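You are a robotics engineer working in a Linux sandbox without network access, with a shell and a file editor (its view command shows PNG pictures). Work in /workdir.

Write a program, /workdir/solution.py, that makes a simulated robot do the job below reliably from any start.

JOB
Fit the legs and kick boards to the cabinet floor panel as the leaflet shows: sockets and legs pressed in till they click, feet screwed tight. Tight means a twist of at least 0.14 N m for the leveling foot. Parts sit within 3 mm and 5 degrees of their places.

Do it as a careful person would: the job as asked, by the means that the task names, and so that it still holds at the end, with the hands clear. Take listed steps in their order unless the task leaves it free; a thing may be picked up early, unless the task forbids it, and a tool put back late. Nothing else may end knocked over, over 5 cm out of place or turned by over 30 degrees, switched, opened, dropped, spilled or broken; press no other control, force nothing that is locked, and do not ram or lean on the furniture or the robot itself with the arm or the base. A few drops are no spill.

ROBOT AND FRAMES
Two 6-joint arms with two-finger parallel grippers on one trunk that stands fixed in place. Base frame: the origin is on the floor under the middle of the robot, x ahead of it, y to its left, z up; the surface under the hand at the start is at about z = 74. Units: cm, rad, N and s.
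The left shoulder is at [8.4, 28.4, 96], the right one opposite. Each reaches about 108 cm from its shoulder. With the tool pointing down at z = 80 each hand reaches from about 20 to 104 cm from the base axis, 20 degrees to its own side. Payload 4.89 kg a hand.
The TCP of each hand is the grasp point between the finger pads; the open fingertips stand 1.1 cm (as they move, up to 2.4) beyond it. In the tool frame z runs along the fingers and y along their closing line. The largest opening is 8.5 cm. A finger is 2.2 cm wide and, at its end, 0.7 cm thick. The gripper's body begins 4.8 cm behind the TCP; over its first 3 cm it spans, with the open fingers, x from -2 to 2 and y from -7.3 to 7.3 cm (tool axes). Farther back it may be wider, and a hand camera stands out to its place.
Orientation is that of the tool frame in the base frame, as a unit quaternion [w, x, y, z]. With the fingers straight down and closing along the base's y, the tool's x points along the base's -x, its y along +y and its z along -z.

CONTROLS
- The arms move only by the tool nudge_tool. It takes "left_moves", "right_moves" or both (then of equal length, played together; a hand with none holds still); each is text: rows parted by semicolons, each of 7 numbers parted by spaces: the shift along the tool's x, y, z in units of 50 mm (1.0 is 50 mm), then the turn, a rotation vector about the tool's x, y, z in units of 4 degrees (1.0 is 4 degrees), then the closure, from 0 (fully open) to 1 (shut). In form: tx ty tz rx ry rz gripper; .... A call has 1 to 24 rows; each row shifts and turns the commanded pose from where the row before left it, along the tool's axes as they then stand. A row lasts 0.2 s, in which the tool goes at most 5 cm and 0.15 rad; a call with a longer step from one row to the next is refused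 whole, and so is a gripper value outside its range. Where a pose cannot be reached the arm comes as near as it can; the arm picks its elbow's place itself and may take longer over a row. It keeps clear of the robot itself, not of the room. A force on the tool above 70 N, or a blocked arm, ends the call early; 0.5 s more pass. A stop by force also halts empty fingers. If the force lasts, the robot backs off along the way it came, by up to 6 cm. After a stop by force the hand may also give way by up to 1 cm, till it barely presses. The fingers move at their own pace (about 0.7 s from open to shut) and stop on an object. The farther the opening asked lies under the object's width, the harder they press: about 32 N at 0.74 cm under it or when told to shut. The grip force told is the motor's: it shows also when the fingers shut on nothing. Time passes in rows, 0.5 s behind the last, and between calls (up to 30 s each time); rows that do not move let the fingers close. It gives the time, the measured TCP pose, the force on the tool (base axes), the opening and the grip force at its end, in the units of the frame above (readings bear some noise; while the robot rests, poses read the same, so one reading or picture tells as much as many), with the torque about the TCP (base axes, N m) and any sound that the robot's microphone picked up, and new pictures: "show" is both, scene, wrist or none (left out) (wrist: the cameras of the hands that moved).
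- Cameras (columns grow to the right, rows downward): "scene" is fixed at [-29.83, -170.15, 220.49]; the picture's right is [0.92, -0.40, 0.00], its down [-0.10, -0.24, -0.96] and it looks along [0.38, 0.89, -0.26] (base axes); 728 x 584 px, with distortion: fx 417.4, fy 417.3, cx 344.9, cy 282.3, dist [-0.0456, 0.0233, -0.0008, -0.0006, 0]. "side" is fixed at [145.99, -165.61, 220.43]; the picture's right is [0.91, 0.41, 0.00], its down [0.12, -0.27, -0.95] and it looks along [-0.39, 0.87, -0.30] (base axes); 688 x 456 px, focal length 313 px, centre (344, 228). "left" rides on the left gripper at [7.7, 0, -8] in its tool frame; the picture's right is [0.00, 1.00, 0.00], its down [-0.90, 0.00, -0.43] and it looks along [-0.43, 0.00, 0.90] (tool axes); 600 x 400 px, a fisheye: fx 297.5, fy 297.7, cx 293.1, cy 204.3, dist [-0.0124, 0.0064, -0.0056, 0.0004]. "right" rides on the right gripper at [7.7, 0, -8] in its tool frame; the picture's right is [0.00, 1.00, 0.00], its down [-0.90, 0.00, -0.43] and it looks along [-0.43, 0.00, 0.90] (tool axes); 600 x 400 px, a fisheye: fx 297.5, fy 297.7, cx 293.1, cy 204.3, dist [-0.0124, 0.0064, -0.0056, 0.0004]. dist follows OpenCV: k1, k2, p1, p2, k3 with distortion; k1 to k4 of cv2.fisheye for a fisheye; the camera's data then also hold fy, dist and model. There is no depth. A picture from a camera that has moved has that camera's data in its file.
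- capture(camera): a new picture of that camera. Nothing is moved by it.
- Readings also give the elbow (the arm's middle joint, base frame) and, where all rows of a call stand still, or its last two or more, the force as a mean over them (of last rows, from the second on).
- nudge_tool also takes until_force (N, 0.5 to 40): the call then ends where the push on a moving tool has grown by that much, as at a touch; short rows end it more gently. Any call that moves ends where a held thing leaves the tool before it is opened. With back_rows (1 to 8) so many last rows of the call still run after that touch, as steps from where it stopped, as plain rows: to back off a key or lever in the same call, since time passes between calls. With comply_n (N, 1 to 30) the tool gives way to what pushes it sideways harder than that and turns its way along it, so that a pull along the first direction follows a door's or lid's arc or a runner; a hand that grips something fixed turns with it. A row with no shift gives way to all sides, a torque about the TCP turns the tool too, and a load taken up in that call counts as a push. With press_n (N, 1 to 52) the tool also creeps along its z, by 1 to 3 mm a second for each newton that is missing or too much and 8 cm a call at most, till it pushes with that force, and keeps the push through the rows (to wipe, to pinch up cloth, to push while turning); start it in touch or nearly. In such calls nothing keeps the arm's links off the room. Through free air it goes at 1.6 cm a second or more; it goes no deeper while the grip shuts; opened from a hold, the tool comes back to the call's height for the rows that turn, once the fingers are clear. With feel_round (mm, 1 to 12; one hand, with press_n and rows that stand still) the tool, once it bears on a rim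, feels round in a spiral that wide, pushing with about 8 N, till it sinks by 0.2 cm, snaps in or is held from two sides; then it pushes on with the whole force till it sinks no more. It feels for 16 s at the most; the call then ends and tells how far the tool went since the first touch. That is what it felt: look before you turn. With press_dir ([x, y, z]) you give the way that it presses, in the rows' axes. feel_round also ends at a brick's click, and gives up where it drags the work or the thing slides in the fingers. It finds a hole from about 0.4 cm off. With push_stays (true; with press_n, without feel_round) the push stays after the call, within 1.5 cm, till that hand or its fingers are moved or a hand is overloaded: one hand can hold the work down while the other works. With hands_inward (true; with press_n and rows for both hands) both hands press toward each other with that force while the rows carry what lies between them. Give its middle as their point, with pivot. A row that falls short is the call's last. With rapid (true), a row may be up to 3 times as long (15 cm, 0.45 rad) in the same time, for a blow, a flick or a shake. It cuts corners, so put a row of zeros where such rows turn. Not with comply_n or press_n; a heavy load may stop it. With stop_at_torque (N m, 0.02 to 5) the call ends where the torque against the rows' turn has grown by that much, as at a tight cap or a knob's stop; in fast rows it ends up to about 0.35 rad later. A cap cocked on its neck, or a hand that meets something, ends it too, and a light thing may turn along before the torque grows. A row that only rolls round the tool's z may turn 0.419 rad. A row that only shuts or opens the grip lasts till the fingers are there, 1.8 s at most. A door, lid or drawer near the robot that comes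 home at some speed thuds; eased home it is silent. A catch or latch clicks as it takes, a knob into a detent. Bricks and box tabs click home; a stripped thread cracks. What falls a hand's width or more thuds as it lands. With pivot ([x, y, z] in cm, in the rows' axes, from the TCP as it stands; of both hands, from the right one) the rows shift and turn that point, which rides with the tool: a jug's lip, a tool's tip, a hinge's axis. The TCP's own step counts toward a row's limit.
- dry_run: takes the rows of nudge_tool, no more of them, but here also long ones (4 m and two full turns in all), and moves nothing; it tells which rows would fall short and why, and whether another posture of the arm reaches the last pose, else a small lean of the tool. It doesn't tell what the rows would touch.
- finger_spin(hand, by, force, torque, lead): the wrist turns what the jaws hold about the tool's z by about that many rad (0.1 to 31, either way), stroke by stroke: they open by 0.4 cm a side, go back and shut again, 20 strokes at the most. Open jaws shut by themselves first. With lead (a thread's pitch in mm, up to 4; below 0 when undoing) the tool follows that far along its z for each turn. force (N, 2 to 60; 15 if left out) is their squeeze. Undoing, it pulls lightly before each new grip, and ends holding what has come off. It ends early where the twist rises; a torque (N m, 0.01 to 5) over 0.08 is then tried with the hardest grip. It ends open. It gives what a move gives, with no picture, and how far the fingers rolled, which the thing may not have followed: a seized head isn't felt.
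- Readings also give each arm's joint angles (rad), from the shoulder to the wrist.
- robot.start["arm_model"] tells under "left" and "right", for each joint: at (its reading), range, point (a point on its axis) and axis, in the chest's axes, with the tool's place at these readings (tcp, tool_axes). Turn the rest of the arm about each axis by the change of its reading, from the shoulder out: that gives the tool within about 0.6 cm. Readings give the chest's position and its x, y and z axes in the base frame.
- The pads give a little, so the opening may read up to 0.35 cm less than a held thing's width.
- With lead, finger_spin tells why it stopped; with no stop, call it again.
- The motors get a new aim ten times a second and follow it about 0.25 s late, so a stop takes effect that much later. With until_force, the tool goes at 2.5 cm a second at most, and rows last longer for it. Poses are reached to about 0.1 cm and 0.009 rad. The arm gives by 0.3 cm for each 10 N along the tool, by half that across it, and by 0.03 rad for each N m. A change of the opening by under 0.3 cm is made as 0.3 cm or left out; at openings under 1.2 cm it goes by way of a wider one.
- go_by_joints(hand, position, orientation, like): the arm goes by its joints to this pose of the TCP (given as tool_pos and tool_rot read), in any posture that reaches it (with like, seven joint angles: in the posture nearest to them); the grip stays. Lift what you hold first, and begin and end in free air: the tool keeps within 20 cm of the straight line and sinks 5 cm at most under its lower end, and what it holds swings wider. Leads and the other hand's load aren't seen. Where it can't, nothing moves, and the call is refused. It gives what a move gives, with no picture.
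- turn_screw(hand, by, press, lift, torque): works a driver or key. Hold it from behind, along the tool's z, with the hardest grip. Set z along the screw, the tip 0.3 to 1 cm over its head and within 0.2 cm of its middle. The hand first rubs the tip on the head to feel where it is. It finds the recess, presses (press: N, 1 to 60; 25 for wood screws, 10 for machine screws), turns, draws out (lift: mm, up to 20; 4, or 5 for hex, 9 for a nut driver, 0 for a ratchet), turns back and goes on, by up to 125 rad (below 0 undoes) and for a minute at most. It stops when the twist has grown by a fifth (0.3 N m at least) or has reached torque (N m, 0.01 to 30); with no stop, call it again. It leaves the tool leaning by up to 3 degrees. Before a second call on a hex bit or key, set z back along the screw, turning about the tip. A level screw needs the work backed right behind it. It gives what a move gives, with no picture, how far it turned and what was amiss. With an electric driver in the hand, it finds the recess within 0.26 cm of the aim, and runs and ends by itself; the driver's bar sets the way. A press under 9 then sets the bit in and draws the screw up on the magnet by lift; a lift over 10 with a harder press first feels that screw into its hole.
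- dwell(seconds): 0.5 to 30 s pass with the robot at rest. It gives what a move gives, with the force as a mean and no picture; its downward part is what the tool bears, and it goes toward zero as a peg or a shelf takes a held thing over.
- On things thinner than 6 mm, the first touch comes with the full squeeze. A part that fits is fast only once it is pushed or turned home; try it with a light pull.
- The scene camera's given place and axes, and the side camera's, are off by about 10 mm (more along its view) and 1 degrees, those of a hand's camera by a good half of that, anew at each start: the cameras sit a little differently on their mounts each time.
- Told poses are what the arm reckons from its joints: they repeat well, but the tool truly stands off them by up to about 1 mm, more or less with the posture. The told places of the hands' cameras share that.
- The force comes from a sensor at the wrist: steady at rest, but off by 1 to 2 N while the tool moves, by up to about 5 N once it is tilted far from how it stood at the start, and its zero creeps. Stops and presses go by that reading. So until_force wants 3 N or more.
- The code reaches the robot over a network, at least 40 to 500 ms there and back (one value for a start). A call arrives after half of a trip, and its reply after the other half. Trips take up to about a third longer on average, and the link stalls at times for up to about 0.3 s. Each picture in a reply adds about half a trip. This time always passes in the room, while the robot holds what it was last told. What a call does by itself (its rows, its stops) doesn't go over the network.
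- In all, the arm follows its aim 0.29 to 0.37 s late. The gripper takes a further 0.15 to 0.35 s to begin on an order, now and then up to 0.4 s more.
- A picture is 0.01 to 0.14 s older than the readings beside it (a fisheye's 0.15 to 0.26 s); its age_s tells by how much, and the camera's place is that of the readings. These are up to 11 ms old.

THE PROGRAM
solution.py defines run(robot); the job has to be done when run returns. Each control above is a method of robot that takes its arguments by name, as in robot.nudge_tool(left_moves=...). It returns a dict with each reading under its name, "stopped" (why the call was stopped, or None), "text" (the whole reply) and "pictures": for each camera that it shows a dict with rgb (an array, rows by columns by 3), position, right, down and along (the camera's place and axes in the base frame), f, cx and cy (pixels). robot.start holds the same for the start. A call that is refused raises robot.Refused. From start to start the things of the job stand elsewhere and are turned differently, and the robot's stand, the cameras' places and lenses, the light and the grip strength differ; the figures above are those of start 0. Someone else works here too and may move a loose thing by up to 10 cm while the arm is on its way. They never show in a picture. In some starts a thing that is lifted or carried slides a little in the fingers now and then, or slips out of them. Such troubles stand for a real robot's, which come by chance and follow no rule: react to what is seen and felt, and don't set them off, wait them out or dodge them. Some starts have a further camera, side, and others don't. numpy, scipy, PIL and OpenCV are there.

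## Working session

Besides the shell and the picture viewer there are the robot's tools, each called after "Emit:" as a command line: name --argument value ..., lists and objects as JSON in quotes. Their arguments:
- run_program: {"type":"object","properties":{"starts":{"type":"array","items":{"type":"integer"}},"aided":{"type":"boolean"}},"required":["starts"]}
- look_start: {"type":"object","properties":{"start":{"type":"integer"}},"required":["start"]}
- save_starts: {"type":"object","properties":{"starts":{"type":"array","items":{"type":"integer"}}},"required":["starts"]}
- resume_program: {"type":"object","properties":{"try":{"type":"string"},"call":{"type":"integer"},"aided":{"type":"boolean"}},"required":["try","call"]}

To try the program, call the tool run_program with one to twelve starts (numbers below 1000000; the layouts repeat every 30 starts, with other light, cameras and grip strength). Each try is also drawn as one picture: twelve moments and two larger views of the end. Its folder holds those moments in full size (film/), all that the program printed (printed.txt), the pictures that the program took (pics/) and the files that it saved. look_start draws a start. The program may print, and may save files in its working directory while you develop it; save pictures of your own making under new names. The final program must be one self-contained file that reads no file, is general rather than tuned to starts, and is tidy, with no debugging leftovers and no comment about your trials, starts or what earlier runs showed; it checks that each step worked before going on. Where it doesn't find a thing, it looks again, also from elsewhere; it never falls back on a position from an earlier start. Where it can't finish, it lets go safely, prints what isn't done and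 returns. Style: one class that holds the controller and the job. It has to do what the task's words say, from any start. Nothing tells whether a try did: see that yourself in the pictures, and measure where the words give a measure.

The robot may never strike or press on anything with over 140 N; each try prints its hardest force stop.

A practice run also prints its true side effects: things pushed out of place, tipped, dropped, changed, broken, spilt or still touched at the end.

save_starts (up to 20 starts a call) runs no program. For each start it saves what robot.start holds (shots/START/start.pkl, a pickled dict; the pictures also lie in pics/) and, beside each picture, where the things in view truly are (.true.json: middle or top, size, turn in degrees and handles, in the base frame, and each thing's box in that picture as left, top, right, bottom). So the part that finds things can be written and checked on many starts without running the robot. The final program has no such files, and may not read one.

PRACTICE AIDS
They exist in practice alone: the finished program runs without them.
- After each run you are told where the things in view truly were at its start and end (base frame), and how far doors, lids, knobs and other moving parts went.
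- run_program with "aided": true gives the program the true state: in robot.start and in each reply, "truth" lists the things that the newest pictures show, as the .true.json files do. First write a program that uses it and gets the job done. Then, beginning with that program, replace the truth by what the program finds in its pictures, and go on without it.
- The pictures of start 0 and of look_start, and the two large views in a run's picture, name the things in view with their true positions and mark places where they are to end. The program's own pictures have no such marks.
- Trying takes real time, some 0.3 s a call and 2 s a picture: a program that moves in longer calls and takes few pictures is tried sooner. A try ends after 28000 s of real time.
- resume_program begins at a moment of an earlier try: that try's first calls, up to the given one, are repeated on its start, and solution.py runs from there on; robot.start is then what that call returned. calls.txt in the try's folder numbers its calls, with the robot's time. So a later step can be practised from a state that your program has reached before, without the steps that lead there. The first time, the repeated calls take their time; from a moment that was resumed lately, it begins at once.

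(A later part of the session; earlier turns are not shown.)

Emit:
run_program --starts '[1000,1001,1002,1003,1004,1005,1006,1007,1008,1009,1010,1011]'

```text
start 1000: the program ran to its end; ended at 1653 s after 700 calls; force stops 0; side effects: none; picture: runs/033_start1000/film.png
truly, at the start (base frame, cm): cabinet floor panel middle [80.7, -8.3, 74.9], turned -92.0 degrees; front kick board middle [76.6, -42.0, 79.3], turned -4.0 degrees; side kick board middle [76.3, -50.8, 79.3], turned -4.0 degrees; corner connector middle [99.6, -41.1, 75.3], turned -87.0 degrees; leg socket middle [64.0, 13.7, 77.1], turned -91.0 degrees; cabinet leg middle [65.4, -32.1, 79.4], turned -94.0 degrees; leveling foot middle [74.1, 22.1, 76.5], turned -91.0 degrees; leg socket middle [74.0, 13.6, 77.1], turned -91.0 degrees; cabinet leg middle [70.9, -33.8, 76.8], turned -90.0 degrees; leveling foot middle [84.1, 22.0, 76.5], turned -91.0 degrees; leg socket middle [84.0, 13.5, 77.1], turned -91.0 degrees; cabinet leg middle [76.2, -31.2, 76.8], turned 78.0 degrees; leveling foot middle [64.2, 30.7, 76.5], turned -91.0 degrees; leg socket middle [64.1, 22.2, 77.1], turned -91.0 degrees; cabinet leg middle [87.6, -33.3, 76.8], turned -126.0 degrees; leveling foot middle [74.2, 30.6, 76.5], turned -91.0 degrees
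truly, at the end (base frame, cm): cabinet floor panel middle [80.9, -8.3, 74.9], turned -92.0 degrees; front kick board middle [71.2, -6.6, 79.9], turned -92.0 degrees; side kick board middle [81.8, -19.0, 79.9], turned -2.0 degrees; corner connector middle [68.7, -20.6, 79.9], turned 178.0 degrees; leg socket middle [89.0, -18.1, 76.5], turned -119.0 degrees; cabinet leg middle [89.7, 0.9, 80.5], turned -70.0 degrees; leveling foot middle [89.7, 0.9, 84.8], turned -110.0 degrees; leg socket middle [89.7, 0.9, 76.5], turned -110.0 degrees; cabinet leg middle [72.7, 1.5, 80.5], turned -93.0 degrees; leveling foot middle [72.0, -17.5, 84.8], turned -123.0 degrees; leg socket middle [72.7, 1.5, 76.5], turned -98.0 degrees; cabinet leg middle [72.0, -17.5, 80.5], turned 137.0 degrees; leveling foot middle [89.0, -18.1, 84.8], turned -124.0 degrees; leg socket middle [72.0, -17.5, 76.5], turned -115.0 degrees; cabinet leg middle [89.0, -18.1, 80.5], turned -86.0 degrees; leveling foot middle [72.7, 1.5, 84.8], turned -108.0 degrees

start 1001: the program ran to its end; ended at 1574 s after 591 calls; force stops 0; side effects: none; picture: runs/033_start1001/film.png
truly, at the start (base frame, cm): cabinet floor panel middle [78.3, -7.0, 74.9], turned -173.0 degrees; front kick board middle [78.3, -41.3, 79.3], turned 5.0 degrees; side kick board middle [79.4, -50.1, 79.3], turned 5.0 degrees; corner connector middle [92.3, -33.2, 79.3], turned 34.0 degrees; leg socket middle [65.5, 14.4, 77.1], turned -88.0 degrees; cabinet leg middle [64.3, -32.9, 76.8], turned -59.0 degrees; leveling foot middle [75.2, 23.2, 76.5], turned -88.0 degrees; leg socket middle [75.5, 14.7, 77.1], turned -88.0 degrees; cabinet leg middle [75.0, -34.0, 76.8], turned 40.0 degrees; leveling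 foot middle [85.2, 23.5, 76.5], turned -88.0 degrees; leg socket middle [85.5, 15.0, 77.1], turned -88.0 degrees; cabinet leg middle [75.5, -28.0, 76.5], turned 135.0 degrees; leveling foot middle [65.0, 31.4, 76.5], turned -88.0 degrees; leg socket middle [65.2, 22.9, 77.1], turned -88.0 degrees; cabinet leg middle [80.8, -33.8, 76.8], turned 170.0 degrees; leveling foot middle [75.0, 31.7, 76.5], turned -88.0 degrees
truly, at the end (base frame, cm): cabinet floor panel middle [78.2, -7.1, 74.9], turned -175.0 degrees; front kick board middle [78.7, 2.7, 79.9], turned -175.0 degrees; side kick board middle [67.7, -9.4, 79.9], turned -85.0 degrees; corner connector middle [64.6, 3.4, 79.9], turned -175.0 degrees; leg socket middle [88.5, -14.7, 76.5], turned -117.0 degrees; cabinet leg middle [86.9, 2.2, 80.5], turned -118.0 degrees; leveling foot middle [86.9, 2.2, 84.8], turned -100.0 degrees; leg socket middle [86.9, 2.2, 76.5], turned -100.0 degrees; cabinet leg middle [68.0, 0.5, 80.5], turned -47.0 degrees; leveling foot middle [69.5, -16.5, 84.8], turned -120.0 degrees; leg socket middle [68.0, 0.5, 76.5], turned -96.0 degrees; cabinet leg middle [88.5, -14.7, 80.5], turned 179.0 degrees; leveling foot middle [88.5, -14.7, 84.8], turned -117.0 degrees; leg socket middle [69.5, -16.5, 76.5], turned -124.0 degrees; cabinet leg middle [69.5, -16.5, 80.5], turned -179.0 degrees; leveling foot middle [68.0, 0.5, 84.8], turned -118.0 degrees
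Trouble: the leg is not in the fingers.

start 1002: the program ran to its end; ended at 1540 s after 592 calls; force stops 0; side effects: none; picture: runs/033_start1002/film.png
truly, at the start (base frame, cm): cabinet floor panel middle [78.7, -8.8, 74.9], turned -90.0 degrees; front kick board middle [77.0, -39.4, 79.3], turned 0.0 degrees; side kick board middle [77.3, -48.2, 79.3], turned 0.0 degrees; corner connector middle [96.6, -31.0, 76.3], turned -106.0 degrees; leg socket middle [65.7, 12.7, 77.1], turned -85.0 degrees; cabinet leg middle [62.4, -27.5, 76.8], turned 141.0 degrees; leveling foot middle [74.9, 22.1, 76.5], turned -85.0 degrees; leg socket middle [75.6, 13.6, 77.1], turned -85.0 degrees; cabinet leg middle [69.5, -26.8, 76.8], turned 106.0 degrees; leveling foot middle [84.8, 23.0, 76.5], turned -85.0 degrees; leg socket middle [85.6, 14.5, 77.1], turned -85.0 degrees; cabinet leg middle [77.6, -30.3, 79.4], turned -90.0 degrees; leveling foot middle [64.1, 29.7, 76.5], turned -85.0 degrees; leg socket middle [64.9, 21.2, 77.1], turned -85.0 degrees; cabinet leg middle [85.5, -27.8, 76.8], turned -108.0 degrees; leveling foot middle [74.1, 30.6, 76.5], turned -85.0 degrees
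truly, at the end (base frame, cm): cabinet floor panel middle [78.5, -9.4, 74.9], turned -90.0 degrees; front kick board middle [68.8, -8.0, 79.9], turned -90.0 degrees; side kick board middle [79.8, -20.1, 79.9], turned 0.0 degrees; corner connector middle [66.7, -22.1, 79.9], turned 180.0 degrees; leg socket middle [87.0, -18.9, 76.5], turned -107.0 degrees; cabinet leg middle [87.0, -18.9, 80.5], turned 161.0 degrees; leveling foot middle [87.0, 0.1, 84.8], turned -94.0 degrees; leg socket middle [70.0, -18.9, 76.5], turned -99.0 degrees; cabinet leg middle [70.0, 0.1, 80.5], turned 67.0 degrees; leveling foot middle [70.0, -18.9, 84.8], turned -119.0 degrees; leg socket middle [70.0, 0.1, 76.5], turned -86.0 degrees; cabinet leg middle [87.0, 0.1, 80.5], turned -66.0 degrees; leveling foot middle [87.0, -18.9, 84.8], turned -120.0 degrees; leg socket middle [87.0, 0.1, 76.5], turned -107.0 degrees; cabinet leg middle [70.0, -18.9, 80.5], turned 7.0 degrees; leveling foot middle [70.0, 0.1, 84.8], turned -109.0 degrees

start 1003: the program ran to its end; ended at 1496 s after 567 calls; force stops 0; side effects: none; picture: runs/033_start1003/film.png
truly, at the start (base frame, cm): cabinet floor panel middle [83.6, -9.2, 74.9], turned -91.0 degrees; front kick board middle [78.4, -40.8, 79.3], turned 3.0 degrees; side kick board middle [82.3, -60.3, 77.2], turned -1.0 degrees; corner connector middle [91.8, -33.0, 79.3], turned 100.0 degrees; leg socket middle [59.1, 16.2, 75.9], turned 92.0 degrees; cabinet leg middle [66.1, -32.4, 79.4], turned -87.0 degrees; leveling foot middle [77.2, 21.7, 76.5], turned -90.0 degrees; leg socket middle [77.2, 13.2, 77.1], turned -90.0 degrees; cabinet leg middle [72.3, -32.0, 79.4], turned -87.0 degrees; leveling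 foot middle [87.2, 21.7, 76.5], turned -90.0 degrees; leg socket middle [87.2, 13.2, 77.1], turned -90.0 degrees; cabinet leg middle [78.5, -31.7, 79.4], turned -87.0 degrees; leveling foot middle [67.2, 30.2, 76.5], turned -90.0 degrees; leg socket middle [67.2, 21.7, 77.1], turned -90.0 degrees; cabinet leg middle [83.4, -31.9, 76.8], turned -26.0 degrees; leveling foot middle [77.2, 30.2, 76.5], turned -90.0 degrees
truly, at the end (base frame, cm): cabinet floor panel middle [83.2, -8.9, 74.9], turned -92.0 degrees; front kick board middle [73.5, -7.2, 79.9], turned -92.0 degrees; side kick board middle [84.1, -19.6, 79.9], turned -2.0 degrees; corner connector middle [71.0, -21.1, 79.9], turned -92.0 degrees; leg socket middle [92.1, 0.2, 76.5], turned -20.0 degrees; cabinet leg middle [92.1, 0.2, 80.5], turned -61.0 degrees; leveling foot middle [92.1, 0.2, 84.8], turned -102.0 degrees; leg socket middle [91.3, -18.7, 76.5], turned -115.0 degrees; cabinet leg middle [91.3, -18.7, 80.5], turned -72.0 degrees; leveling foot middle [74.3, -18.0, 84.8], turned -114.0 degrees; leg socket middle [75.1, 1.0, 76.5], turned -99.0 degrees; cabinet leg middle [75.1, 1.0, 80.5], turned -69.0 degrees; leveling foot middle [91.3, -18.7, 84.8], turned -115.0 degrees; leg socket middle [74.3, -18.0, 76.5], turned -111.0 degrees; cabinet leg middle [74.3, -18.0, 80.5], turned -125.0 degrees; leveling foot middle [75.1, 1.0, 84.8], turned -118.0 degrees

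start 1004: the program ran to its end; ended at 1419 s after 534 calls; force stops 0; side effects: none; picture: runs/033_start1004/film.png
truly, at the start (base frame, cm): cabinet floor panel middle [81.1, -8.2, 74.9], turned -90.0 degrees; front kick board middle [77.7, -39.8, 79.3], turned 0.0 degrees; side kick board middle [73.8, -51.6, 78.1], turned 0.0 degrees; corner connector middle [93.3, -28.7, 79.3], turned -139.0 degrees; leg socket middle [61.1, 14.2, 76.1], turned 100.0 degrees; cabinet leg middle [65.9, -30.7, 79.4], turned -90.0 degrees; leveling foot middle [77.2, 21.7, 76.5], turned -90.0 degrees; leg socket middle [77.2, 13.2, 77.1], turned -90.0 degrees; cabinet leg middle [72.1, -30.7, 79.4], turned -90.0 degrees; leveling foot middle [87.2, 21.7, 76.5], turned -90.0 degrees; leg socket middle [87.2, 13.2, 77.1], turned -90.0 degrees; cabinet leg middle [76.9, -28.7, 76.8], turned 63.0 degrees; leveling foot middle [67.2, 30.2, 76.5], turned -90.0 degrees; leg socket middle [67.2, 21.7, 77.1], turned -90.0 degrees; cabinet leg middle [83.5, -31.8, 76.8], turned -130.0 degrees; leveling foot middle [77.2, 30.2, 76.5], turned -90.0 degrees
truly, at the end (base frame, cm): cabinet floor panel middle [80.8, -7.9, 74.9], turned -90.0 degrees; front kick board middle [71.1, -6.6, 79.9], turned -90.0 degrees; side kick board middle [82.2, -18.6, 79.9], turned 0.0 degrees; corner connector middle [69.2, -20.6, 79.9], turned -90.0 degrees; leg socket middle [72.3, -17.4, 76.5], turned 75.0 degrees; cabinet leg middle [89.3, 1.6, 80.5], turned -70.0 degrees; leveling foot middle [89.3, 1.6, 84.8], turned -109.0 degrees; leg socket middle [89.3, 1.6, 76.5], turned -102.0 degrees; cabinet leg middle [89.3, -17.4, 80.5], turned -74.0 degrees; leveling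 foot middle [72.3, -17.4, 84.8], turned -123.0 degrees; leg socket middle [72.3, 1.6, 76.5], turned -105.0 degrees; cabinet leg middle [72.3, -17.4, 80.5], turned 137.0 degrees; leveling foot middle [89.3, -17.4, 84.8], turned -118.0 degrees; leg socket middle [89.3, -17.4, 76.5], turned -107.0 degrees; cabinet leg middle [72.3, 1.6, 80.5], turned -70.0 degrees; leveling foot middle [72.3, 1.6, 84.8], turned -107.0 degrees

start 1005: the program ran to its end; ended at 1677 s after 573 calls; force stops 0; side effects: none; picture: runs/033_start1005/film.png
truly, at the start (base frame, cm): cabinet floor panel middle [88.7, -13.8, 74.9], turned -90.0 degrees; front kick board middle [85.8, -46.3, 79.3], turned -6.0 degrees; side kick board middle [85.2, -55.1, 79.3], turned -6.0 degrees; corner connector middle [99.4, -36.4, 79.3], turned 165.0 degrees; leg socket middle [75.0, 7.3, 77.1], turned -89.0 degrees; cabinet leg middle [76.2, -37.7, 76.8], turned 74.0 degrees; leveling foot middle [84.9, 16.0, 76.5], turned -89.0 degrees; leg socket middle [85.0, 7.5, 77.1], turned -89.0 degrees; cabinet leg middle [81.2, -36.7, 79.4], turned -96.0 degrees; leveling foot middle [94.9, 16.2, 76.5], turned -89.0 degrees; leg socket middle [95.0, 7.7, 77.1], turned -89.0 degrees; cabinet leg middle [86.4, -35.6, 76.8], turned 108.0 degrees; leveling foot middle [74.7, 24.3, 76.5], turned -89.0 degrees; leg socket middle [74.9, 15.8, 77.1], turned -89.0 degrees; cabinet leg middle [93.5, -38.0, 79.4], turned -96.0 degrees; leveling foot middle [84.7, 24.5, 76.5], turned -89.0 degrees
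truly, at the end (base frame, cm): cabinet floor panel middle [89.1, -14.0, 74.9], turned -92.0 degrees; front kick board middle [79.5, -12.5, 79.9], turned -91.0 degrees; side kick board middle [90.2, -24.8, 79.9], turned -1.0 degrees; corner connector middle [77.2, -26.5, 79.9], turned -91.0 degrees; leg socket middle [97.9, -4.8, 76.5], turned -100.0 degrees; cabinet leg middle [80.4, -23.3, 80.5], turned 108.0 degrees; leveling foot middle [97.9, -4.8, 84.8], turned -96.0 degrees; leg socket middle [97.4, -23.8, 76.5], turned -111.0 degrees; cabinet leg middle [97.9, -4.8, 80.5], turned -78.0 degrees; leveling foot middle [80.9, -4.3, 84.8], turned -105.0 degrees; leg socket middle [80.9, -4.3, 76.5], turned -93.0 degrees; cabinet leg middle [80.9, -4.3, 80.5], turned 176.0 degrees; leveling foot middle [97.4, -23.8, 84.8], turned -127.0 degrees; leg socket middle [80.4, -23.3, 76.5], turned -121.0 degrees; cabinet leg middle [97.4, -23.8, 80.5], turned -91.0 degrees; leveling foot middle [80.4, -23.3, 84.8], turned -116.0 degrees

start 1006: the program ran to its end; ended at 1340 s after 518 calls; force stops 0; side effects: none; picture: runs/033_start1006/film.png
truly, at the start (base frame, cm): cabinet floor panel middle [78.7, -8.8, 74.9], turned -90.0 degrees; front kick board middle [76.0, -39.9, 79.3], turned 4.0 degrees; side kick board middle [77.0, -48.6, 79.3], turned 4.0 degrees; corner connector middle [88.5, -29.5, 79.3], turned -86.0 degrees; leg socket middle [64.7, 13.9, 77.1], turned -92.0 degrees; cabinet leg middle [61.3, -31.1, 76.8], turned 174.0 degrees; leveling foot middle [75.0, 22.0, 76.5], turned -92.0 degrees; leg socket middle [74.7, 13.6, 77.1], turned -92.0 degrees; cabinet leg middle [69.7, -31.3, 79.4], turned -86.0 degrees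; leveling foot middle [85.0, 21.7, 76.5], turned -92.0 degrees; leg socket middle [84.7, 13.2, 77.1], turned -92.0 degrees; cabinet leg middle [75.0, -28.4, 76.8], turned 164.0 degrees; leveling foot middle [65.4, 30.9, 76.5], turned -92.0 degrees; leg socket middle [65.0, 22.4, 77.1], turned -92.0 degrees; cabinet leg middle [82.0, -30.3, 79.4], turned -86.0 degrees; leveling foot middle [75.3, 30.5, 76.5], turned -92.0 degrees
truly, at the end (base frame, cm): cabinet floor panel middle [79.2, -9.1, 74.9], turned -90.0 degrees; front kick board middle [69.5, -7.8, 79.9], turned -90.0 degrees; side kick board middle [80.5, -19.9, 79.9], turned 0.0 degrees; corner connector middle [67.4, -21.9, 79.9], turned -90.0 degrees; leg socket middle [87.7, 0.3, 76.5], turned -102.0 degrees; cabinet leg middle [70.6, -18.6, 80.5], turned 48.0 degrees; leveling foot middle [87.7, 0.3, 84.8], turned -101.0 degrees; leg socket middle [87.6, -18.7, 76.5], turned -109.0 degrees; cabinet leg middle [87.6, -18.7, 80.5], turned -70.0 degrees; leveling foot middle [70.7, 0.4, 84.8], turned -104.0 degrees; leg socket middle [70.7, 0.4, 76.5], turned -97.0 degrees; cabinet leg middle [70.7, 0.4, 80.5], turned -170.0 degrees; leveling foot middle [87.6, -18.7, 84.8], turned -132.0 degrees; leg socket middle [70.6, -18.6, 76.5], turned -121.0 degrees; cabinet leg middle [87.7, 0.3, 80.5], turned -59.0 degrees; leveling foot middle [70.6, -18.6, 84.8], turned -121.0 degrees

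start 1007: the program ran to its end; ended at 3043 s after 913 calls; force stops 0; side effects: leg tube2 on the floor; picture: runs/033_start1007/film.png
truly, at the start (base frame, cm): cabinet floor panel middle [77.4, -8.9, 74.9], turned -90.0 degrees; front kick board middle [75.9, -39.5, 79.3], turned 0.0 degrees; side kick board middle [86.0, -51.6, 78.1], turned -1.0 degrees; corner connector middle [89.9, -28.5, 79.3], turned 92.0 degrees; leg socket middle [66.6, 14.4, 77.1], turned -93.0 degrees; cabinet leg middle [61.4, -28.7, 76.8], turned -140.0 degrees; leveling foot middle [77.0, 22.4, 76.5], turned -93.0 degrees; leg socket middle [76.5, 13.9, 77.1], turned -93.0 degrees; cabinet leg middle [70.2, -30.4, 79.4], turned -90.0 degrees; leveling foot middle [87.0, 21.9, 76.5], turned -93.0 degrees; leg socket middle [86.5, 13.4, 77.1], turned -93.0 degrees; cabinet leg middle [58.3, -21.6, 75.6], turned 118.0 degrees; leveling foot middle [67.4, 31.4, 76.5], turned -93.0 degrees; leg socket middle [60.7, 22.1, 76.1], turned -102.0 degrees; cabinet leg middle [82.6, -27.9, 76.8], turned 28.0 degrees; leveling foot middle [77.4, 30.9, 76.5], turned -93.0 degrees
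truly, at the end (base frame, cm): cabinet floor panel middle [77.5, -9.0, 74.9], turned -90.0 degrees; front kick board middle [75.9, -39.5, 79.3], turned 0.0 degrees; side kick board middle [86.0, -51.6, 78.1], turned -1.0 degrees; corner connector middle [89.9, -28.5, 79.3], turned 92.0 degrees; leg socket middle [85.9, 0.6, 76.5], turned -99.0 degrees; cabinet leg middle [86.0, -18.4, 80.5], turned -153.0 degrees; leveling foot middle [77.0, 22.4, 76.5], turned -93.0 degrees; leg socket middle [86.0, -18.4, 76.5], turned -120.0 degrees; cabinet leg middle [85.9, 0.6, 80.5], turned -70.0 degrees; leveling foot middle [87.0, 21.9, 76.5], turned -93.0 degrees; leg socket middle [68.9, 0.5, 76.5], turned -105.0 degrees; cabinet leg middle [66.1, -19.8, 1.6], turned -83.0 degrees; leveling foot middle [67.4, 31.4, 76.5], turned -93.0 degrees; leg socket middle [69.0, -18.5, 76.5], turned -147.0 degrees; cabinet leg middle [68.9, 0.5, 80.5], turned 95.0 degrees; leveling foot middle [77.4, 30.9, 76.5], turned -93.0 degrees
Trouble: the leg is not in the fingers.
Trouble: no leg is found.
Trouble: no leg is found.
Trouble: no leg is found.
Trouble: no leg is found.
Trouble: no leg is found.
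Trouble: no leg is found.
Trouble: no leg is found.
Not done: leg, front board, side board, connector, foot, foot, foot, foot

start 1008: the program ran to its end; ended at 1844 s after 829 calls; force stops 0; side effects: none; picture: runs/033_start1008/film.png
truly, at the start (base frame, cm): cabinet floor panel middle [83.7, -8.8, 74.9], turned -90.0 degrees; front kick board middle [80.8, -39.6, 79.3], turned -3.0 degrees; side kick board middle [80.6, -48.4, 79.3], turned -3.0 degrees; corner connector middle [100.8, -31.5, 78.2], turned -68.0 degrees; leg socket middle [71.9, 15.4, 77.1], turned -96.0 degrees; cabinet leg middle [68.9, -32.5, 76.8], turned 7.0 degrees; leveling foot middle [82.7, 22.9, 76.5], turned -96.0 degrees; leg socket middle [81.9, 14.5, 77.1], turned -96.0 degrees; cabinet leg middle [75.6, -30.2, 79.4], turned -93.0 degrees; leveling foot middle [92.6, 21.9, 76.5], turned -96.0 degrees; leg socket middle [91.8, 13.5, 77.1], turned -96.0 degrees; cabinet leg middle [83.5, -31.4, 76.8], turned -156.0 degrees; leveling foot middle [66.6, 27.7, 75.7], turned 30.0 degrees; leg socket middle [64.9, 19.0, 76.0], turned 89.0 degrees; cabinet leg middle [91.4, -27.7, 76.8], turned 64.0 degrees; leveling foot middle [83.5, 31.4, 76.5], turned -96.0 degrees
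truly, at the end (base frame, cm): cabinet floor panel middle [83.5, -8.2, 74.9], turned -89.0 degrees; front kick board middle [73.9, -7.0, 79.9], turned -89.0 degrees; side kick board middle [85.0, -18.9, 79.9], turned 1.0 degrees; corner connector middle [72.1, -21.1, 79.9], turned -89.0 degrees; leg socket middle [92.2, -17.6, 76.5], turned -115.0 degrees; cabinet leg middle [92.2, -17.6, 80.5], turned -90.0 degrees; leveling foot middle [91.9, 1.4, 84.8], turned -113.0 degrees; leg socket middle [75.2, -17.8, 76.5], turned -113.0 degrees; cabinet leg middle [91.9, 1.4, 80.5], turned -70.0 degrees; leveling foot middle [75.2, -17.8, 84.8], turned -125.0 degrees; leg socket middle [74.9, 1.2, 76.5], turned -107.0 degrees; cabinet leg middle [74.9, 1.2, 80.5], turned -108.0 degrees; leveling foot middle [92.2, -17.6, 84.8], turned -78.0 degrees; leg socket middle [91.9, 1.4, 76.5], turned -148.0 degrees; cabinet leg middle [75.2, -17.8, 80.4], turned -33.0 degrees; leveling foot middle [74.9, 1.2, 84.8], turned -127.0 degrees
Trouble: the socket lies badly in the fingers.
Trouble: the connector does not enter its place.

start 1009: the program ran to its end; ended at 1686 s after 682 calls; force stops 0; side effects: none; picture: runs/033_start1009/film.png
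truly, at the start (base frame, cm): cabinet floor panel middle [78.7, -8.8, 74.9], turned -90.0 degrees; front kick board middle [76.7, -40.2, 79.3], turned 2.0 degrees; side kick board middle [77.4, -49.0, 79.3], turned 2.0 degrees; corner connector middle [97.2, -32.7, 75.5], turned 91.0 degrees; leg socket middle [67.7, 13.0, 77.1], turned -87.0 degrees; cabinet leg middle [64.5, -29.5, 76.8], turned -135.0 degrees; leveling foot middle [77.2, 22.1, 76.5], turned -87.0 degrees; leg socket middle [77.7, 13.6, 77.1], turned -87.0 degrees; cabinet leg middle [72.1, -32.1, 76.8], turned -38.0 degrees; leveling foot middle [87.2, 22.7, 76.5], turned -87.0 degrees; leg socket middle [87.7, 14.2, 77.1], turned -87.0 degrees; cabinet leg middle [76.9, -31.1, 79.4], turned -88.0 degrees; leveling foot middle [66.7, 30.0, 76.5], turned -87.0 degrees; leg socket middle [60.9, 22.5, 76.0], turned -10.0 degrees; cabinet leg middle [83.1, -30.9, 79.4], turned -88.0 degrees; leveling foot middle [76.7, 30.6, 76.5], turned -87.0 degrees
truly, at the end (base frame, cm): cabinet floor panel middle [78.2, -9.2, 74.9], turned -90.0 degrees; front kick board middle [68.5, -7.9, 79.9], turned -90.0 degrees; side kick board middle [79.6, -19.8, 79.9], turned 0.0 degrees; corner connector middle [66.5, -21.9, 79.9], turned -180.0 degrees; leg socket middle [86.7, -18.7, 76.5], turned -119.0 degrees; cabinet leg middle [69.7, 0.3, 80.5], turned -168.0 degrees; leveling foot middle [86.7, 0.3, 84.8], turned -101.0 degrees; leg socket middle [86.7, 0.3, 76.5], turned -96.0 degrees; cabinet leg middle [69.7, -18.7, 80.5], turned 151.0 degrees; leveling foot middle [69.7, -18.7, 84.8], turned -111.0 degrees; leg socket middle [69.7, 0.3, 76.5], turned -92.0 degrees; cabinet leg middle [86.7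, -18.7, 80.5], turned -80.0 degrees; leveling foot middle [86.7, -18.7, 84.8], turned -115.0 degrees; leg socket middle [69.7, -18.7, 76.5], turned -56.0 degrees; cabinet leg middle [86.7, 0.3, 80.5], turned -72.0 degrees; leveling foot middle [69.7, 0.3, 84.8], turned -110.0 degrees
Trouble: the connector lies badly in the fingers.

start 1010: the program ran to its end; ended at 1511 s after 538 calls; force stops 0; side effects: none; picture: runs/033_start1010/film.png
truly, at the start (base frame, cm): cabinet floor panel middle [79.8, -8.2, 74.9], turned -90.0 degrees; front kick board middle [76.4, -39.8, 79.3], turned -5.0 degrees; side kick board middle [75.9, -48.6, 79.3], turned -5.0 degrees; corner connector middle [91.3, -33.9, 79.3], turned -80.0 degrees; leg socket middle [67.2, 13.2, 77.1], turned -90.0 degrees; cabinet leg middle [65.0, -27.6, 76.8], turned -164.0 degrees; leveling foot middle [77.2, 21.7, 76.5], turned -90.0 degrees; leg socket middle [77.2, 13.2, 77.1], turned -90.0 degrees; cabinet leg middle [72.3, -29.2, 76.8], turned -66.0 degrees; leveling foot middle [87.2, 21.7, 76.5], turned -90.0 degrees; leg socket middle [87.2, 13.2, 77.1], turned -90.0 degrees; cabinet leg middle [77.7, -30.8, 79.4], turned -95.0 degrees; leveling foot middle [67.2, 30.2, 76.5], turned -90.0 degrees; leg socket middle [61.0, 20.8, 76.1], turned -115.0 degrees; cabinet leg middle [83.0, -34.0, 76.8], turned -99.0 degrees; leveling foot middle [77.2, 30.2, 76.5], turned -90.0 degrees
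truly, at the end (base frame, cm): cabinet floor panel middle [80.1, -8.1, 74.9], turned -89.0 degrees; front kick board middle [70.4, -6.8, 79.9], turned -89.0 degrees; side kick board middle [81.6, -18.7, 79.9], turned 1.0 degrees; corner connector middle [68.6, -20.8, 79.9], turned -90.0 degrees; leg socket middle [88.8, -17.5, 76.5], turned -106.0 degrees; cabinet leg middle [71.5, 1.3, 80.5], turned -152.0 degrees; leveling foot middle [71.5, 1.3, 84.8], turned -101.0 degrees; leg socket middle [88.5, 1.5, 76.5], turned -93.0 degrees; cabinet leg middle [71.8, -17.7, 80.5], turned -115.0 degrees; leveling foot middle [71.8, -17.7, 84.8], turned -115.0 degrees; leg socket middle [71.5, 1.3, 76.5], turned -107.0 degrees; cabinet leg middle [88.5, 1.5, 80.5], turned -72.0 degrees; leveling foot middle [88.8, -17.5, 84.8], turned -121.0 degrees; leg socket middle [71.8, -17.7, 76.5], turned -164.0 degrees; cabinet leg middle [88.8, -17.5, 80.5], turned -127.0 degrees; leveling foot middle [88.5, 1.5, 84.8], turned -113.0 degrees

start 1011: the program ran to its end; ended at 1348 s after 533 calls; force stops 0; side effects: none; picture: runs/033_start1011/film.png
truly, at the start (base frame, cm): cabinet floor panel middle [78.7, -8.8, 74.9], turned -90.0 degrees; front kick board middle [77.1, -41.4, 79.3], turned 11.0 degrees; side kick board middle [79.1, -49.9, 79.3], turned 11.0 degrees; corner connector middle [90.4, -26.7, 79.3], turned 179.0 degrees; leg socket middle [67.8, 13.9, 77.1], turned -85.0 degrees; cabinet leg middle [63.8, -32.3, 76.8], turned -150.0 degrees; leveling foot middle [77.0, 23.2, 76.5], turned -85.0 degrees; leg socket middle [77.8, 14.8, 77.1], turned -85.0 degrees; cabinet leg middle [70.8, -31.5, 76.8], turned 71.0 degrees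; leveling foot middle [87.0, 24.2, 76.5], turned -85.0 degrees; leg socket middle [87.8, 15.7, 77.1], turned -85.0 degrees; cabinet leg middle [76.6, -30.3, 76.8], turned 9.0 degrees; leveling foot middle [66.3, 30.8, 76.5], turned -85.0 degrees; leg socket middle [67.1, 22.3, 77.1], turned -85.0 degrees; cabinet leg middle [82.0, -31.2, 79.4], turned -79.0 degrees; leveling foot middle [76.3, 31.7, 76.5], turned -85.0 degrees
truly, at the end (base frame, cm): cabinet floor panel middle [78.8, -7.9, 74.9], turned -90.0 degrees; front kick board middle [69.1, -6.6, 79.9], turned -90.0 degrees; side kick board middle [80.2, -18.6, 79.9], turned 0.0 degrees; corner connector middle [67.2, -20.8, 79.9], turned -89.0 degrees; leg socket middle [87.3, 1.6, 76.5], turned -96.0 degrees; cabinet leg middle [87.3, -17.4, 80.5], turned 94.0 degrees; leveling foot middle [70.3, 1.6, 84.8], turned -105.0 degrees; leg socket middle [70.3, -17.4, 76.5], turned -112.0 degrees; cabinet leg middle [70.3, -17.4, 80.5], turned 139.0 degrees; leveling foot middle [87.3, 1.6, 84.8], turned -105.0 degrees; leg socket middle [70.3, 1.6, 76.5], turned -90.0 degrees; cabinet leg middle [70.3, 1.6, 80.5], turned -96.0 degrees; leveling foot middle [87.3, -17.4, 84.8], turned -117.0 degrees; leg socket middle [87.3, -17.4, 76.5], turned -105.0 degrees; cabinet leg middle [87.3, 1.6, 80.5], turned -60.0 degrees; leveling foot middle [70.3, -17.4, 84.8], turned -117.0 degrees
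```

```bash
cd /workdir; ls runs/033_start1007 runs/033_start1007/film; ls runs/033_start1007/pics | sed -n '60,130p' | tr '\n' ' '; sed -n 150,215p runs/033_start1007/calls.txt | tr '\n' ';'; grep -hE 'plan|take|held d|=====' runs/032_start197/log.txt runs/032_start227/log.txt | grep -A3 -E 'leg' | grep -E 'leg|take|held' | cut -c1-230 | head -50
```

```text
runs/033_start1007:
calls.txt
film
film.png
pics
printed.txt
solution.py

runs/033_start1007/film:
00_0s.png
01_90s.png
02_168s.png
03_275s.png
04_447s.png
05_659s.png
06_1046s.png
07_1365s.png
08_1703s.png
09_2121s.png
10_2483s.png
11_3043s.png
135_left.png 142_left.json 142_left.png 154_left.json 154_left.png 158_left.json 158_left.png 160_left.json 160_left.png 169_right.json 169_right.png 171_right.json 171_right.png 173_right.json 173_right.png 176_right.json 176_right.png 178_right.json 178_right.png 180_right.json 180_right.png 182_right.json 182_right.png 184_right.json 184_right.png 187_right.json 187_right.png 190_right.json 190_right.png 192_right.json 192_right.png 196_right.json 196_right.png 198_right.json 198_right.png 201_right.json 201_right.png 205_right.json 205_right.png 207_right.json 207_right.png 209_right.json 209_right.png 211_right.json 211_right.png 213_right.json 213_right.png 215_right.json 215_right.png 218_right.json 218_right.png 220_right.json 220_right.png 225_left.json 225_left.png 228_left.json 228_left.png 230_left.json 230_left.png 234_left.json 234_left.png 237_left.json 237_left.png 240_left.json 240_left.png 244_left.json 244_left.png 247_left.json 247_left.png 249_left.json 249_left.png 150 392.2 s capture;151 395.1 s nudge_tool;152 395.2 s capture;153 399.2 s nudge_tool;154 399.3 s capture;155 402.4 s nudge_tool;156 402.5 s capture;157 423.9 s nudge_tool;158 424.0 s capture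;159 429.6 s nudge_tool;160 431.7 s nudge_tool;161 431.8 s capture;162 439.8 s nudge_tool;163 439.9 s capture;164 445.6 s nudge_tool;165 446.8 s nudge_tool;166 446.9 s capture;167 460.1 s nudge_tool;168 460.2 s capture;169 465.9 s nudge_tool;170 468.8 s nudge_tool;171 468.8 s capture;172 484.0 s nudge_tool;173 487.1 s nudge_tool;174 487.1 s capture;175 491.4 s nudge_tool;176 491.5 s capture;177 495.8 s nudge_tool;178 495.9 s capture;179 499.3 s nudge_tool;180 499.4 s capture;181 502.7 s nudge_tool;182 502.8 s capture;183 505.5 s nudge_tool;184 505.6 s capture;185 509.7 s nudge_tool;186 509.8 s capture;187 512.6 s nudge_tool;188 512.7 s capture;189 547.0 s nudge_tool;190 552.6 s nudge_tool;191 553.4 s nudge_tool;192 553.5 s capture;193 559.2 s nudge_tool;194 562.1 s nudge_tool;195 562.1 s capture;196 569.4 s nudge_tool;197 569.5 s capture;198 575.1 s nudge_tool;199 576.8 s nudge_tool;200 576.9 s capture;201 590.6 s nudge_tool;202 594.1 s nudge_tool;203 594.2 s capture;204 599.9 s nudge_tool;205 602.5 s nudge_tool;206 602.6 s capture;207 618.5 s nudge_tool;208 622.2 s nudge_tool;209 622.3 s capture;210 628.0 s nudge_tool;211 629.9 s nudge_tool;212 629.9 s capture;213 637.9 s nudge_tool;214 637.9 s capture;215 643.6 s nudge_tool;[ 132  426.3   139] ===== leg [8.5 9.5]
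[ 132  426.3   139] plan left leg [ 70.21 -30.42  79.45] tilt 0.1 az -145.9 cost 0.8 final True open 5.2 lean 20->20 cam [ -0.   -10.14   7.74] tcp [ 0.   -0.17  2.86] goal [86.    0.66 80.59] (0.1s)
[ 137  438.4   139] take [ 70.35 -30.43  79.48] tilt 0.3 az -145.9 moved [0.14 0.26] score [0.75] gap 3.12 37.9 F [0.3 0.2 1. ] | truth d [ 0.05 -0.03 -0.02] yaw -90.0 tilt 0
[ 140  445.0   139]   held d [ 0.02  0.1  -0.  ] [ 0.25 -0.43 -0.03] score [0.7 0.7 0.7] | truth d [0.08 0.1  0.05] yaw -63.0 tilt 0
[ 149  472.7   140] ===== leg [ 8.5 -9.5]
[ 149  472.7   140] plan left leg [ 58.34 -21.57  75.64] tilt 90.0 az 28.8 cost 5.1 final True open 5.2 lean 30->60 cam [-11.81   0.     0.33] tcp [-1.03  0.    3.  ] goal [ 86.   -18.31  80.54] (0.7s)
[ 154  488.1   144] plan left leg [ 58.45 -21.6   75.62] tilt 89.9 az 28.1 cost 5.1 final True open 5.2 lean 30->60 cam [-11.81  -0.     0.33] tcp [-1.03  0.    3.  ] goal [ 86.   -18.31  80.54] (0.3s)
[ 159  504.4   144] take [ 58.47 -21.57  75.61] tilt 89.1 az 28.4 moved [0.04 0.88] score [0.77] gap 3.17 37.8 F [1.1 1.  1.5] | truth d [0.17 0.13 0.01] yaw 118.0 tilt 90
[ 163  515.2   145]   held d [0.   0.01 0.19] [-1.09  1.02  0.08] score [0.79 0.77 0.77] | truth d [0.08 0.09 0.07] yaw 101.0 tilt 1
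[ 174  545.1   145] ===== leg [-8.5  9.5]
[ 174  545.1   145] plan left leg [ 61.47 -28.65  76.79] tilt 90.0 az 38.4 cost 4.8 final True open 5.2 lean 42->50 cam [-11.58   3.1    2.41] tcp [-0.88  0.24  3.17] goal [68.96  0.65 80.52] (0.4s)
[ 180  563.2   149] plan left leg [ 61.76 -28.92  76.78] tilt 89.9 az 37.9 cost 4.8 final True open 5.2 lean 42->50 cam [-11.58   3.1    2.41] tcp [-0.88  0.24  3.17] goal [68.96  0.65 80.52] (0.2s)
[ 185  579.5   149] take [ 61.77 -28.88  76.77] tilt 89.4 az 38.5 moved [0.04 0.76] score [0.69] gap 3.17 37.6 F [1.  1.4 2.1] | truth d [ 0.17  0.12 -0.03] yaw -55.0 tilt 90
[ 189  588.9   150]   held d [0.05 0.   0.02] [-0.38 -0.26  0.19] score [0.61 0.61 0.61] | truth d [-0.08  0.08  0.11] yaw -124.0 tilt 1
[ 197  612.6   150] ===== leg [-8.5 -9.5]
[ 197  612.6   150] plan right leg [ 82.64 -27.9   76.75] tilt 90.0 az -139.3 cost 4.8 final True open 5.2 lean 40->50 cam [-11.99  -0.     2.41] tcp [-0.91 -0.    3.17] goal [ 69.05 -18.37  80.55] (0.3s)
[ 203  630.8   154] plan right leg [ 82.81 -28.09  76.83] tilt 90.0 az -139.1 cost 4.6 final True open 5.2 lean 40->50 cam [-11.99   0.     2.41] tcp [-0.91  0.    3.17] goal [ 69.05 -18.37  80.55] (0.1s)
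[ 208  647.3   154] take [ 82.75 -28.12  76.85] tilt 89.0 az -139.0 moved [0.07 0.98] score [0.7] gap 3.12 37.8 F [ 0.8 -0.9  1.6] | truth d [-0.05 -0.02  0.05] yaw -50.0 tilt 90
[ 212  656.9   154]   held d [-0.07  0.04  0.04] [-0.36 -0.27  0.15] score [0.77 0.78 0.78] | truth d [0.03 0.05 0.02] yaw 65.0 tilt 1
[ 110  312.7    91] ===== leg [8.5 9.5]
[ 110  312.7    91] plan left leg [ 70.17 -30.52  79.47] tilt 0.1 az -100.2 cost 0.8 final True open 5.2 lean 20->20 cam [-7.17 -7.17  7.74] tcp [-0.12 -0.12  2.86] goal [85.79  0.52 80.59] (0.1s)
[ 115  323.4    91] take [ 70.06 -30.57  79.48] tilt 0.5 az -100.3 moved [0.12 0.51] score [0.73] gap 3.12 44.0 F [-0.2 -0.4 -0.2] | truth d [-0.14 -0.17 -0.02] yaw -90.0 tilt 0
[ 118  329.4    92]   held d [ 0.03  0.03 -0.01] [-0.11  0.07  0.02] score [0.69 0.7  0.69] | truth d [-0.05 -0.16  0.09] yaw -64.0 tilt 1
[ 128  353.8    92] ===== leg [ 8.5 -9.5]
[ 128  353.8    92] plan left leg [ 58.29 -21.69  75.64] tilt 89.9 az 28.7 cost 5.1 final True open 5.2 lean 30->60 cam [-11.81  -0.     0.33] tcp [-1.03  0.    3.  ] goal [ 85.76 -18.47  80.57] (0.4s)
[ 133  367.9    97] plan left leg [ 58.15 -21.74  75.62] tilt 89.9 az 27.8 cost 5.1 final True open 5.2 lean 30->60 cam [-11.81   0.     0.33] tcp [-1.03  0.    3.  ] goal [ 85.76 -18.47  80.57] (0.4s)
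[ 138  382.9    97] take [ 58.16 -21.66  75.63] tilt 89.4 az 28.4 moved [0.08 0.76] score [0.81] gap 3.12 43.8 F [-0.9  0.8  1.4] | truth d [-0.04 -0.06  0.03] yaw 118.0 tilt 90
[ 142  392.9    97]   held d [0.06 0.09 0.05] [-0.13  0.08  0.09] score [0.75 0.75 0.75] | truth d [-0.07 -0.05  0.04] yaw 102.0 tilt 1
[ 152  418.7    97] ===== leg [-8.5  9.5]
[ 152  418.7    97] plan left leg [ 61.44 -28.78  76.83] tilt 90.0 az 38.3 cost 4.8 final True open 5.2 lean 42->50 cam [-11.58   3.1    2.41] tcp [-0.88  0.24  3.17] goal [68.79  0.48 80.53] (0.2s)
[ 158  435.4   101] plan left leg [ 61.48 -29.05  76.78] tilt 89.9 az 37.8 cost 4.8 final True open 5.2 lean 42->50 cam [-11.58   3.1    2.41] tcp [-0.88  0.24  3.17] goal [68.79  0.48 80.53] (0.1s)
[ 163  450.0   101] take [ 61.47 -29.02  76.78] tilt 89.6 az 38.2 moved [0.03 0.51] score [0.7] gap 3.2 43.9 F [-1.   0.6  1.8] | truth d [-0.13 -0.12 -0.02] yaw -51.0 tilt 90
[ 167  458.8   101]   held d [ 0.02  0.09 -0.01] [ 0.09 -0.6  -0.03] score [0.65 0.67 0.67] | truth d [-0.15 -0.12  0.03] yaw -124.0 tilt 1
[ 177  482.9   102] ===== leg [-8.5 -9.5]
[ 177  482.9   102] plan right leg [ 82.61 -27.99  76.79] tilt 90.0 az -138.9 cost 4.8 final True open 5.2 lean 40->50 cam [-11.99  -0.     2.41] tcp [-0.91  0.    3.17] goal [ 68.8  -18.56  80.57] (0.3s)
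[ 183  500.1   105] plan right leg [ 82.77 -28.26  76.83] tilt 90.0 az -139.0 cost 4.6 final True open 5.2 lean 40->50 cam [-11.99   0.     2.41] tcp [-0.91  0.    3.17] goal [ 68.8  -18.56  80.57] (0.1s)
[ 188  514.7   106] take [ 82.71 -28.27  76.85] tilt 89.4 az -139.1 moved [0.06 0.58] score [0.67] gap 3.12 43.8 F [-2.  -0.8 -0.2] | truth d [-0.09 -0.17  0.05] yaw -50.0 tilt 90
[ 192  523.8   106]   held d [-0.08 -0.03  0.12] [-0.16 -0.9   0.07] score [0.75 0.75 0.74] | truth d [-0.07 -0.06  0.09] yaw 65.0 tilt 1
```

View /workdir/runs/033_start1007/film.png

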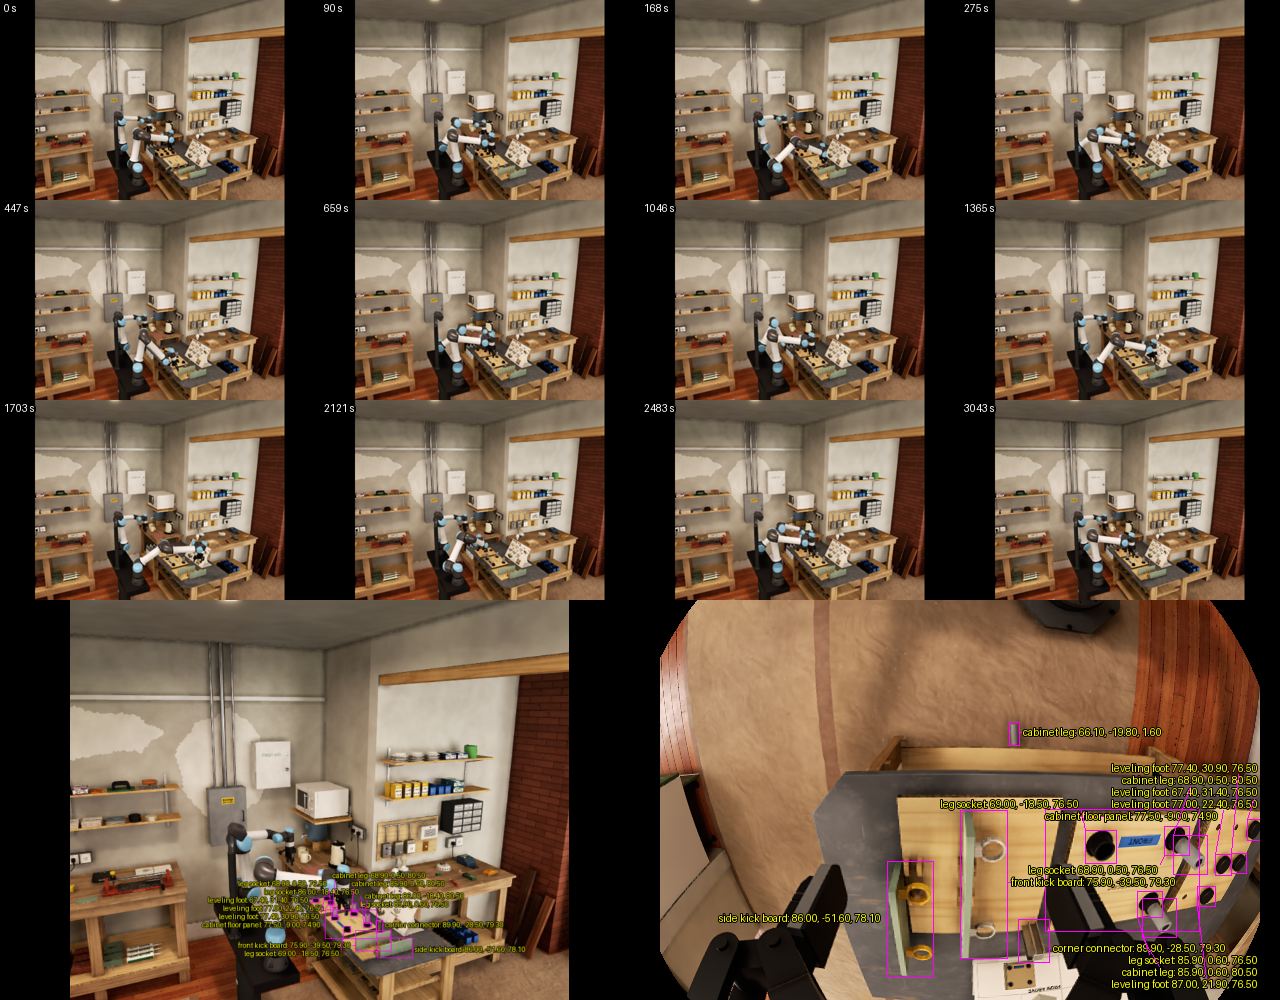

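```bash
cd /workdir; ls runs/033_start1007/pics/*.png | xargs -n1 basename | sed -n '24,40p' | tr '\n' ' '; sed -n 108,152p runs/033_start1007/calls.txt | tr '\n' ';'; cat dev/mo.py | head -20; head -c 600 runs/033_start1007/pics/135_left.json
```

```text
072_right.png 082_right.png 093_right.png 102_right.png 114_left.png 123_left.png 135_left.png 142_left.png 154_left.png 158_left.png 160_left.png 169_right.png 171_right.png 173_right.png 176_right.png 178_right.png 180_right.png 108 291.5 s nudge_tool;109 293.6 s nudge_tool;110 296.1 s nudge_tool;111 299.3 s nudge_tool;112 299.4 s capture;113 300.9 s nudge_tool;114 304.4 s nudge_tool;115 306.5 s nudge_tool;116 308.9 s nudge_tool;117 312.3 s nudge_tool;118 312.3 s capture;119 314.4 s nudge_tool;120 315.7 s nudge_tool;121 317.0 s nudge_tool;122 321.1 s nudge_tool;123 326.5 s nudge_tool;124 327.8 s nudge_tool;125 330.8 s nudge_tool;126 332.5 s nudge_tool;127 335.2 s nudge_tool;128 340.1 s nudge_tool;129 340.2 s capture;130 345.9 s nudge_tool;131 348.2 s nudge_tool;132 348.2 s capture;133 355.0 s nudge_tool;134 355.1 s capture;135 356.6 s nudge_tool;136 360.0 s nudge_tool;137 361.7 s nudge_tool;138 364.2 s nudge_tool;139 365.7 s nudge_tool;140 370.8 s nudge_tool;141 374.6 s nudge_tool;142 374.6 s capture;143 378.5 s nudge_tool;144 378.6 s capture;145 382.8 s nudge_tool;146 382.9 s capture;147 389.0 s nudge_tool;148 389.1 s capture;149 392.2 s nudge_tool;150 392.2 s capture;151 395.1 s nudge_tool;152 395.2 s capture;import cv2,numpy as np,sys
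# usage: mo.py dir cols scale gamma names... (name or name:x0,y0,x1,y1 in the rotated picture)
d,cols,sc,g=sys.argv[1],int(sys.argv[2]),float(sys.argv[3]),float(sys.argv[4])
L=[]
for n in sys.argv[5:]:
    n,*c=n.split(':')
    a=cv2.imread(f'{d}/{n}.png')
    if a.shape[:2]==(400,600): a=cv2.rotate(a,cv2.ROTATE_180)
    if c: x0,y0,x1,y1=map(int,c[0].split(',')); a=a[y0:y1,x0:x1]
    a=cv2.resize((255*(a/255.)**g).astype('uint8'),None,fx=sc,fy=sc,interpolation=cv2.INTER_CUBIC)
    cv2.putText(a,n.split('/')[-1],(4,16),0,.55,(0,255,255),1); L.append(a)
H=max(a.shape[0] for a in L); W=max(a.shape[1] for a in L)
L=[np.pad(a,((0,H-a.shape[0]),(0,W-a.shape[1]),(0,0))) for a in L]
while len(L)%cols: L.append(L[0]*0)
cv2.imwrite('/workdir/view/a.png',np.vstack([np.hstack(L[i:i+cols]) for i in range(0,len(L),cols)]))
{"position": [64.96, -19.28, 93.72], "right": [0.9025, 0.4308, -0.0026], "down": [0.3055, -0.6357, 0.709], "along": [0.3037, -0.6406, -0.7052], "f": 297.5, "cx": 293.1, "cy": 204.3, "fy": 297.7, "dist": [-0.0124, 0.0064, -0.0056, 0.0004], "model": "fisheye", "age_s": 0.251}
```

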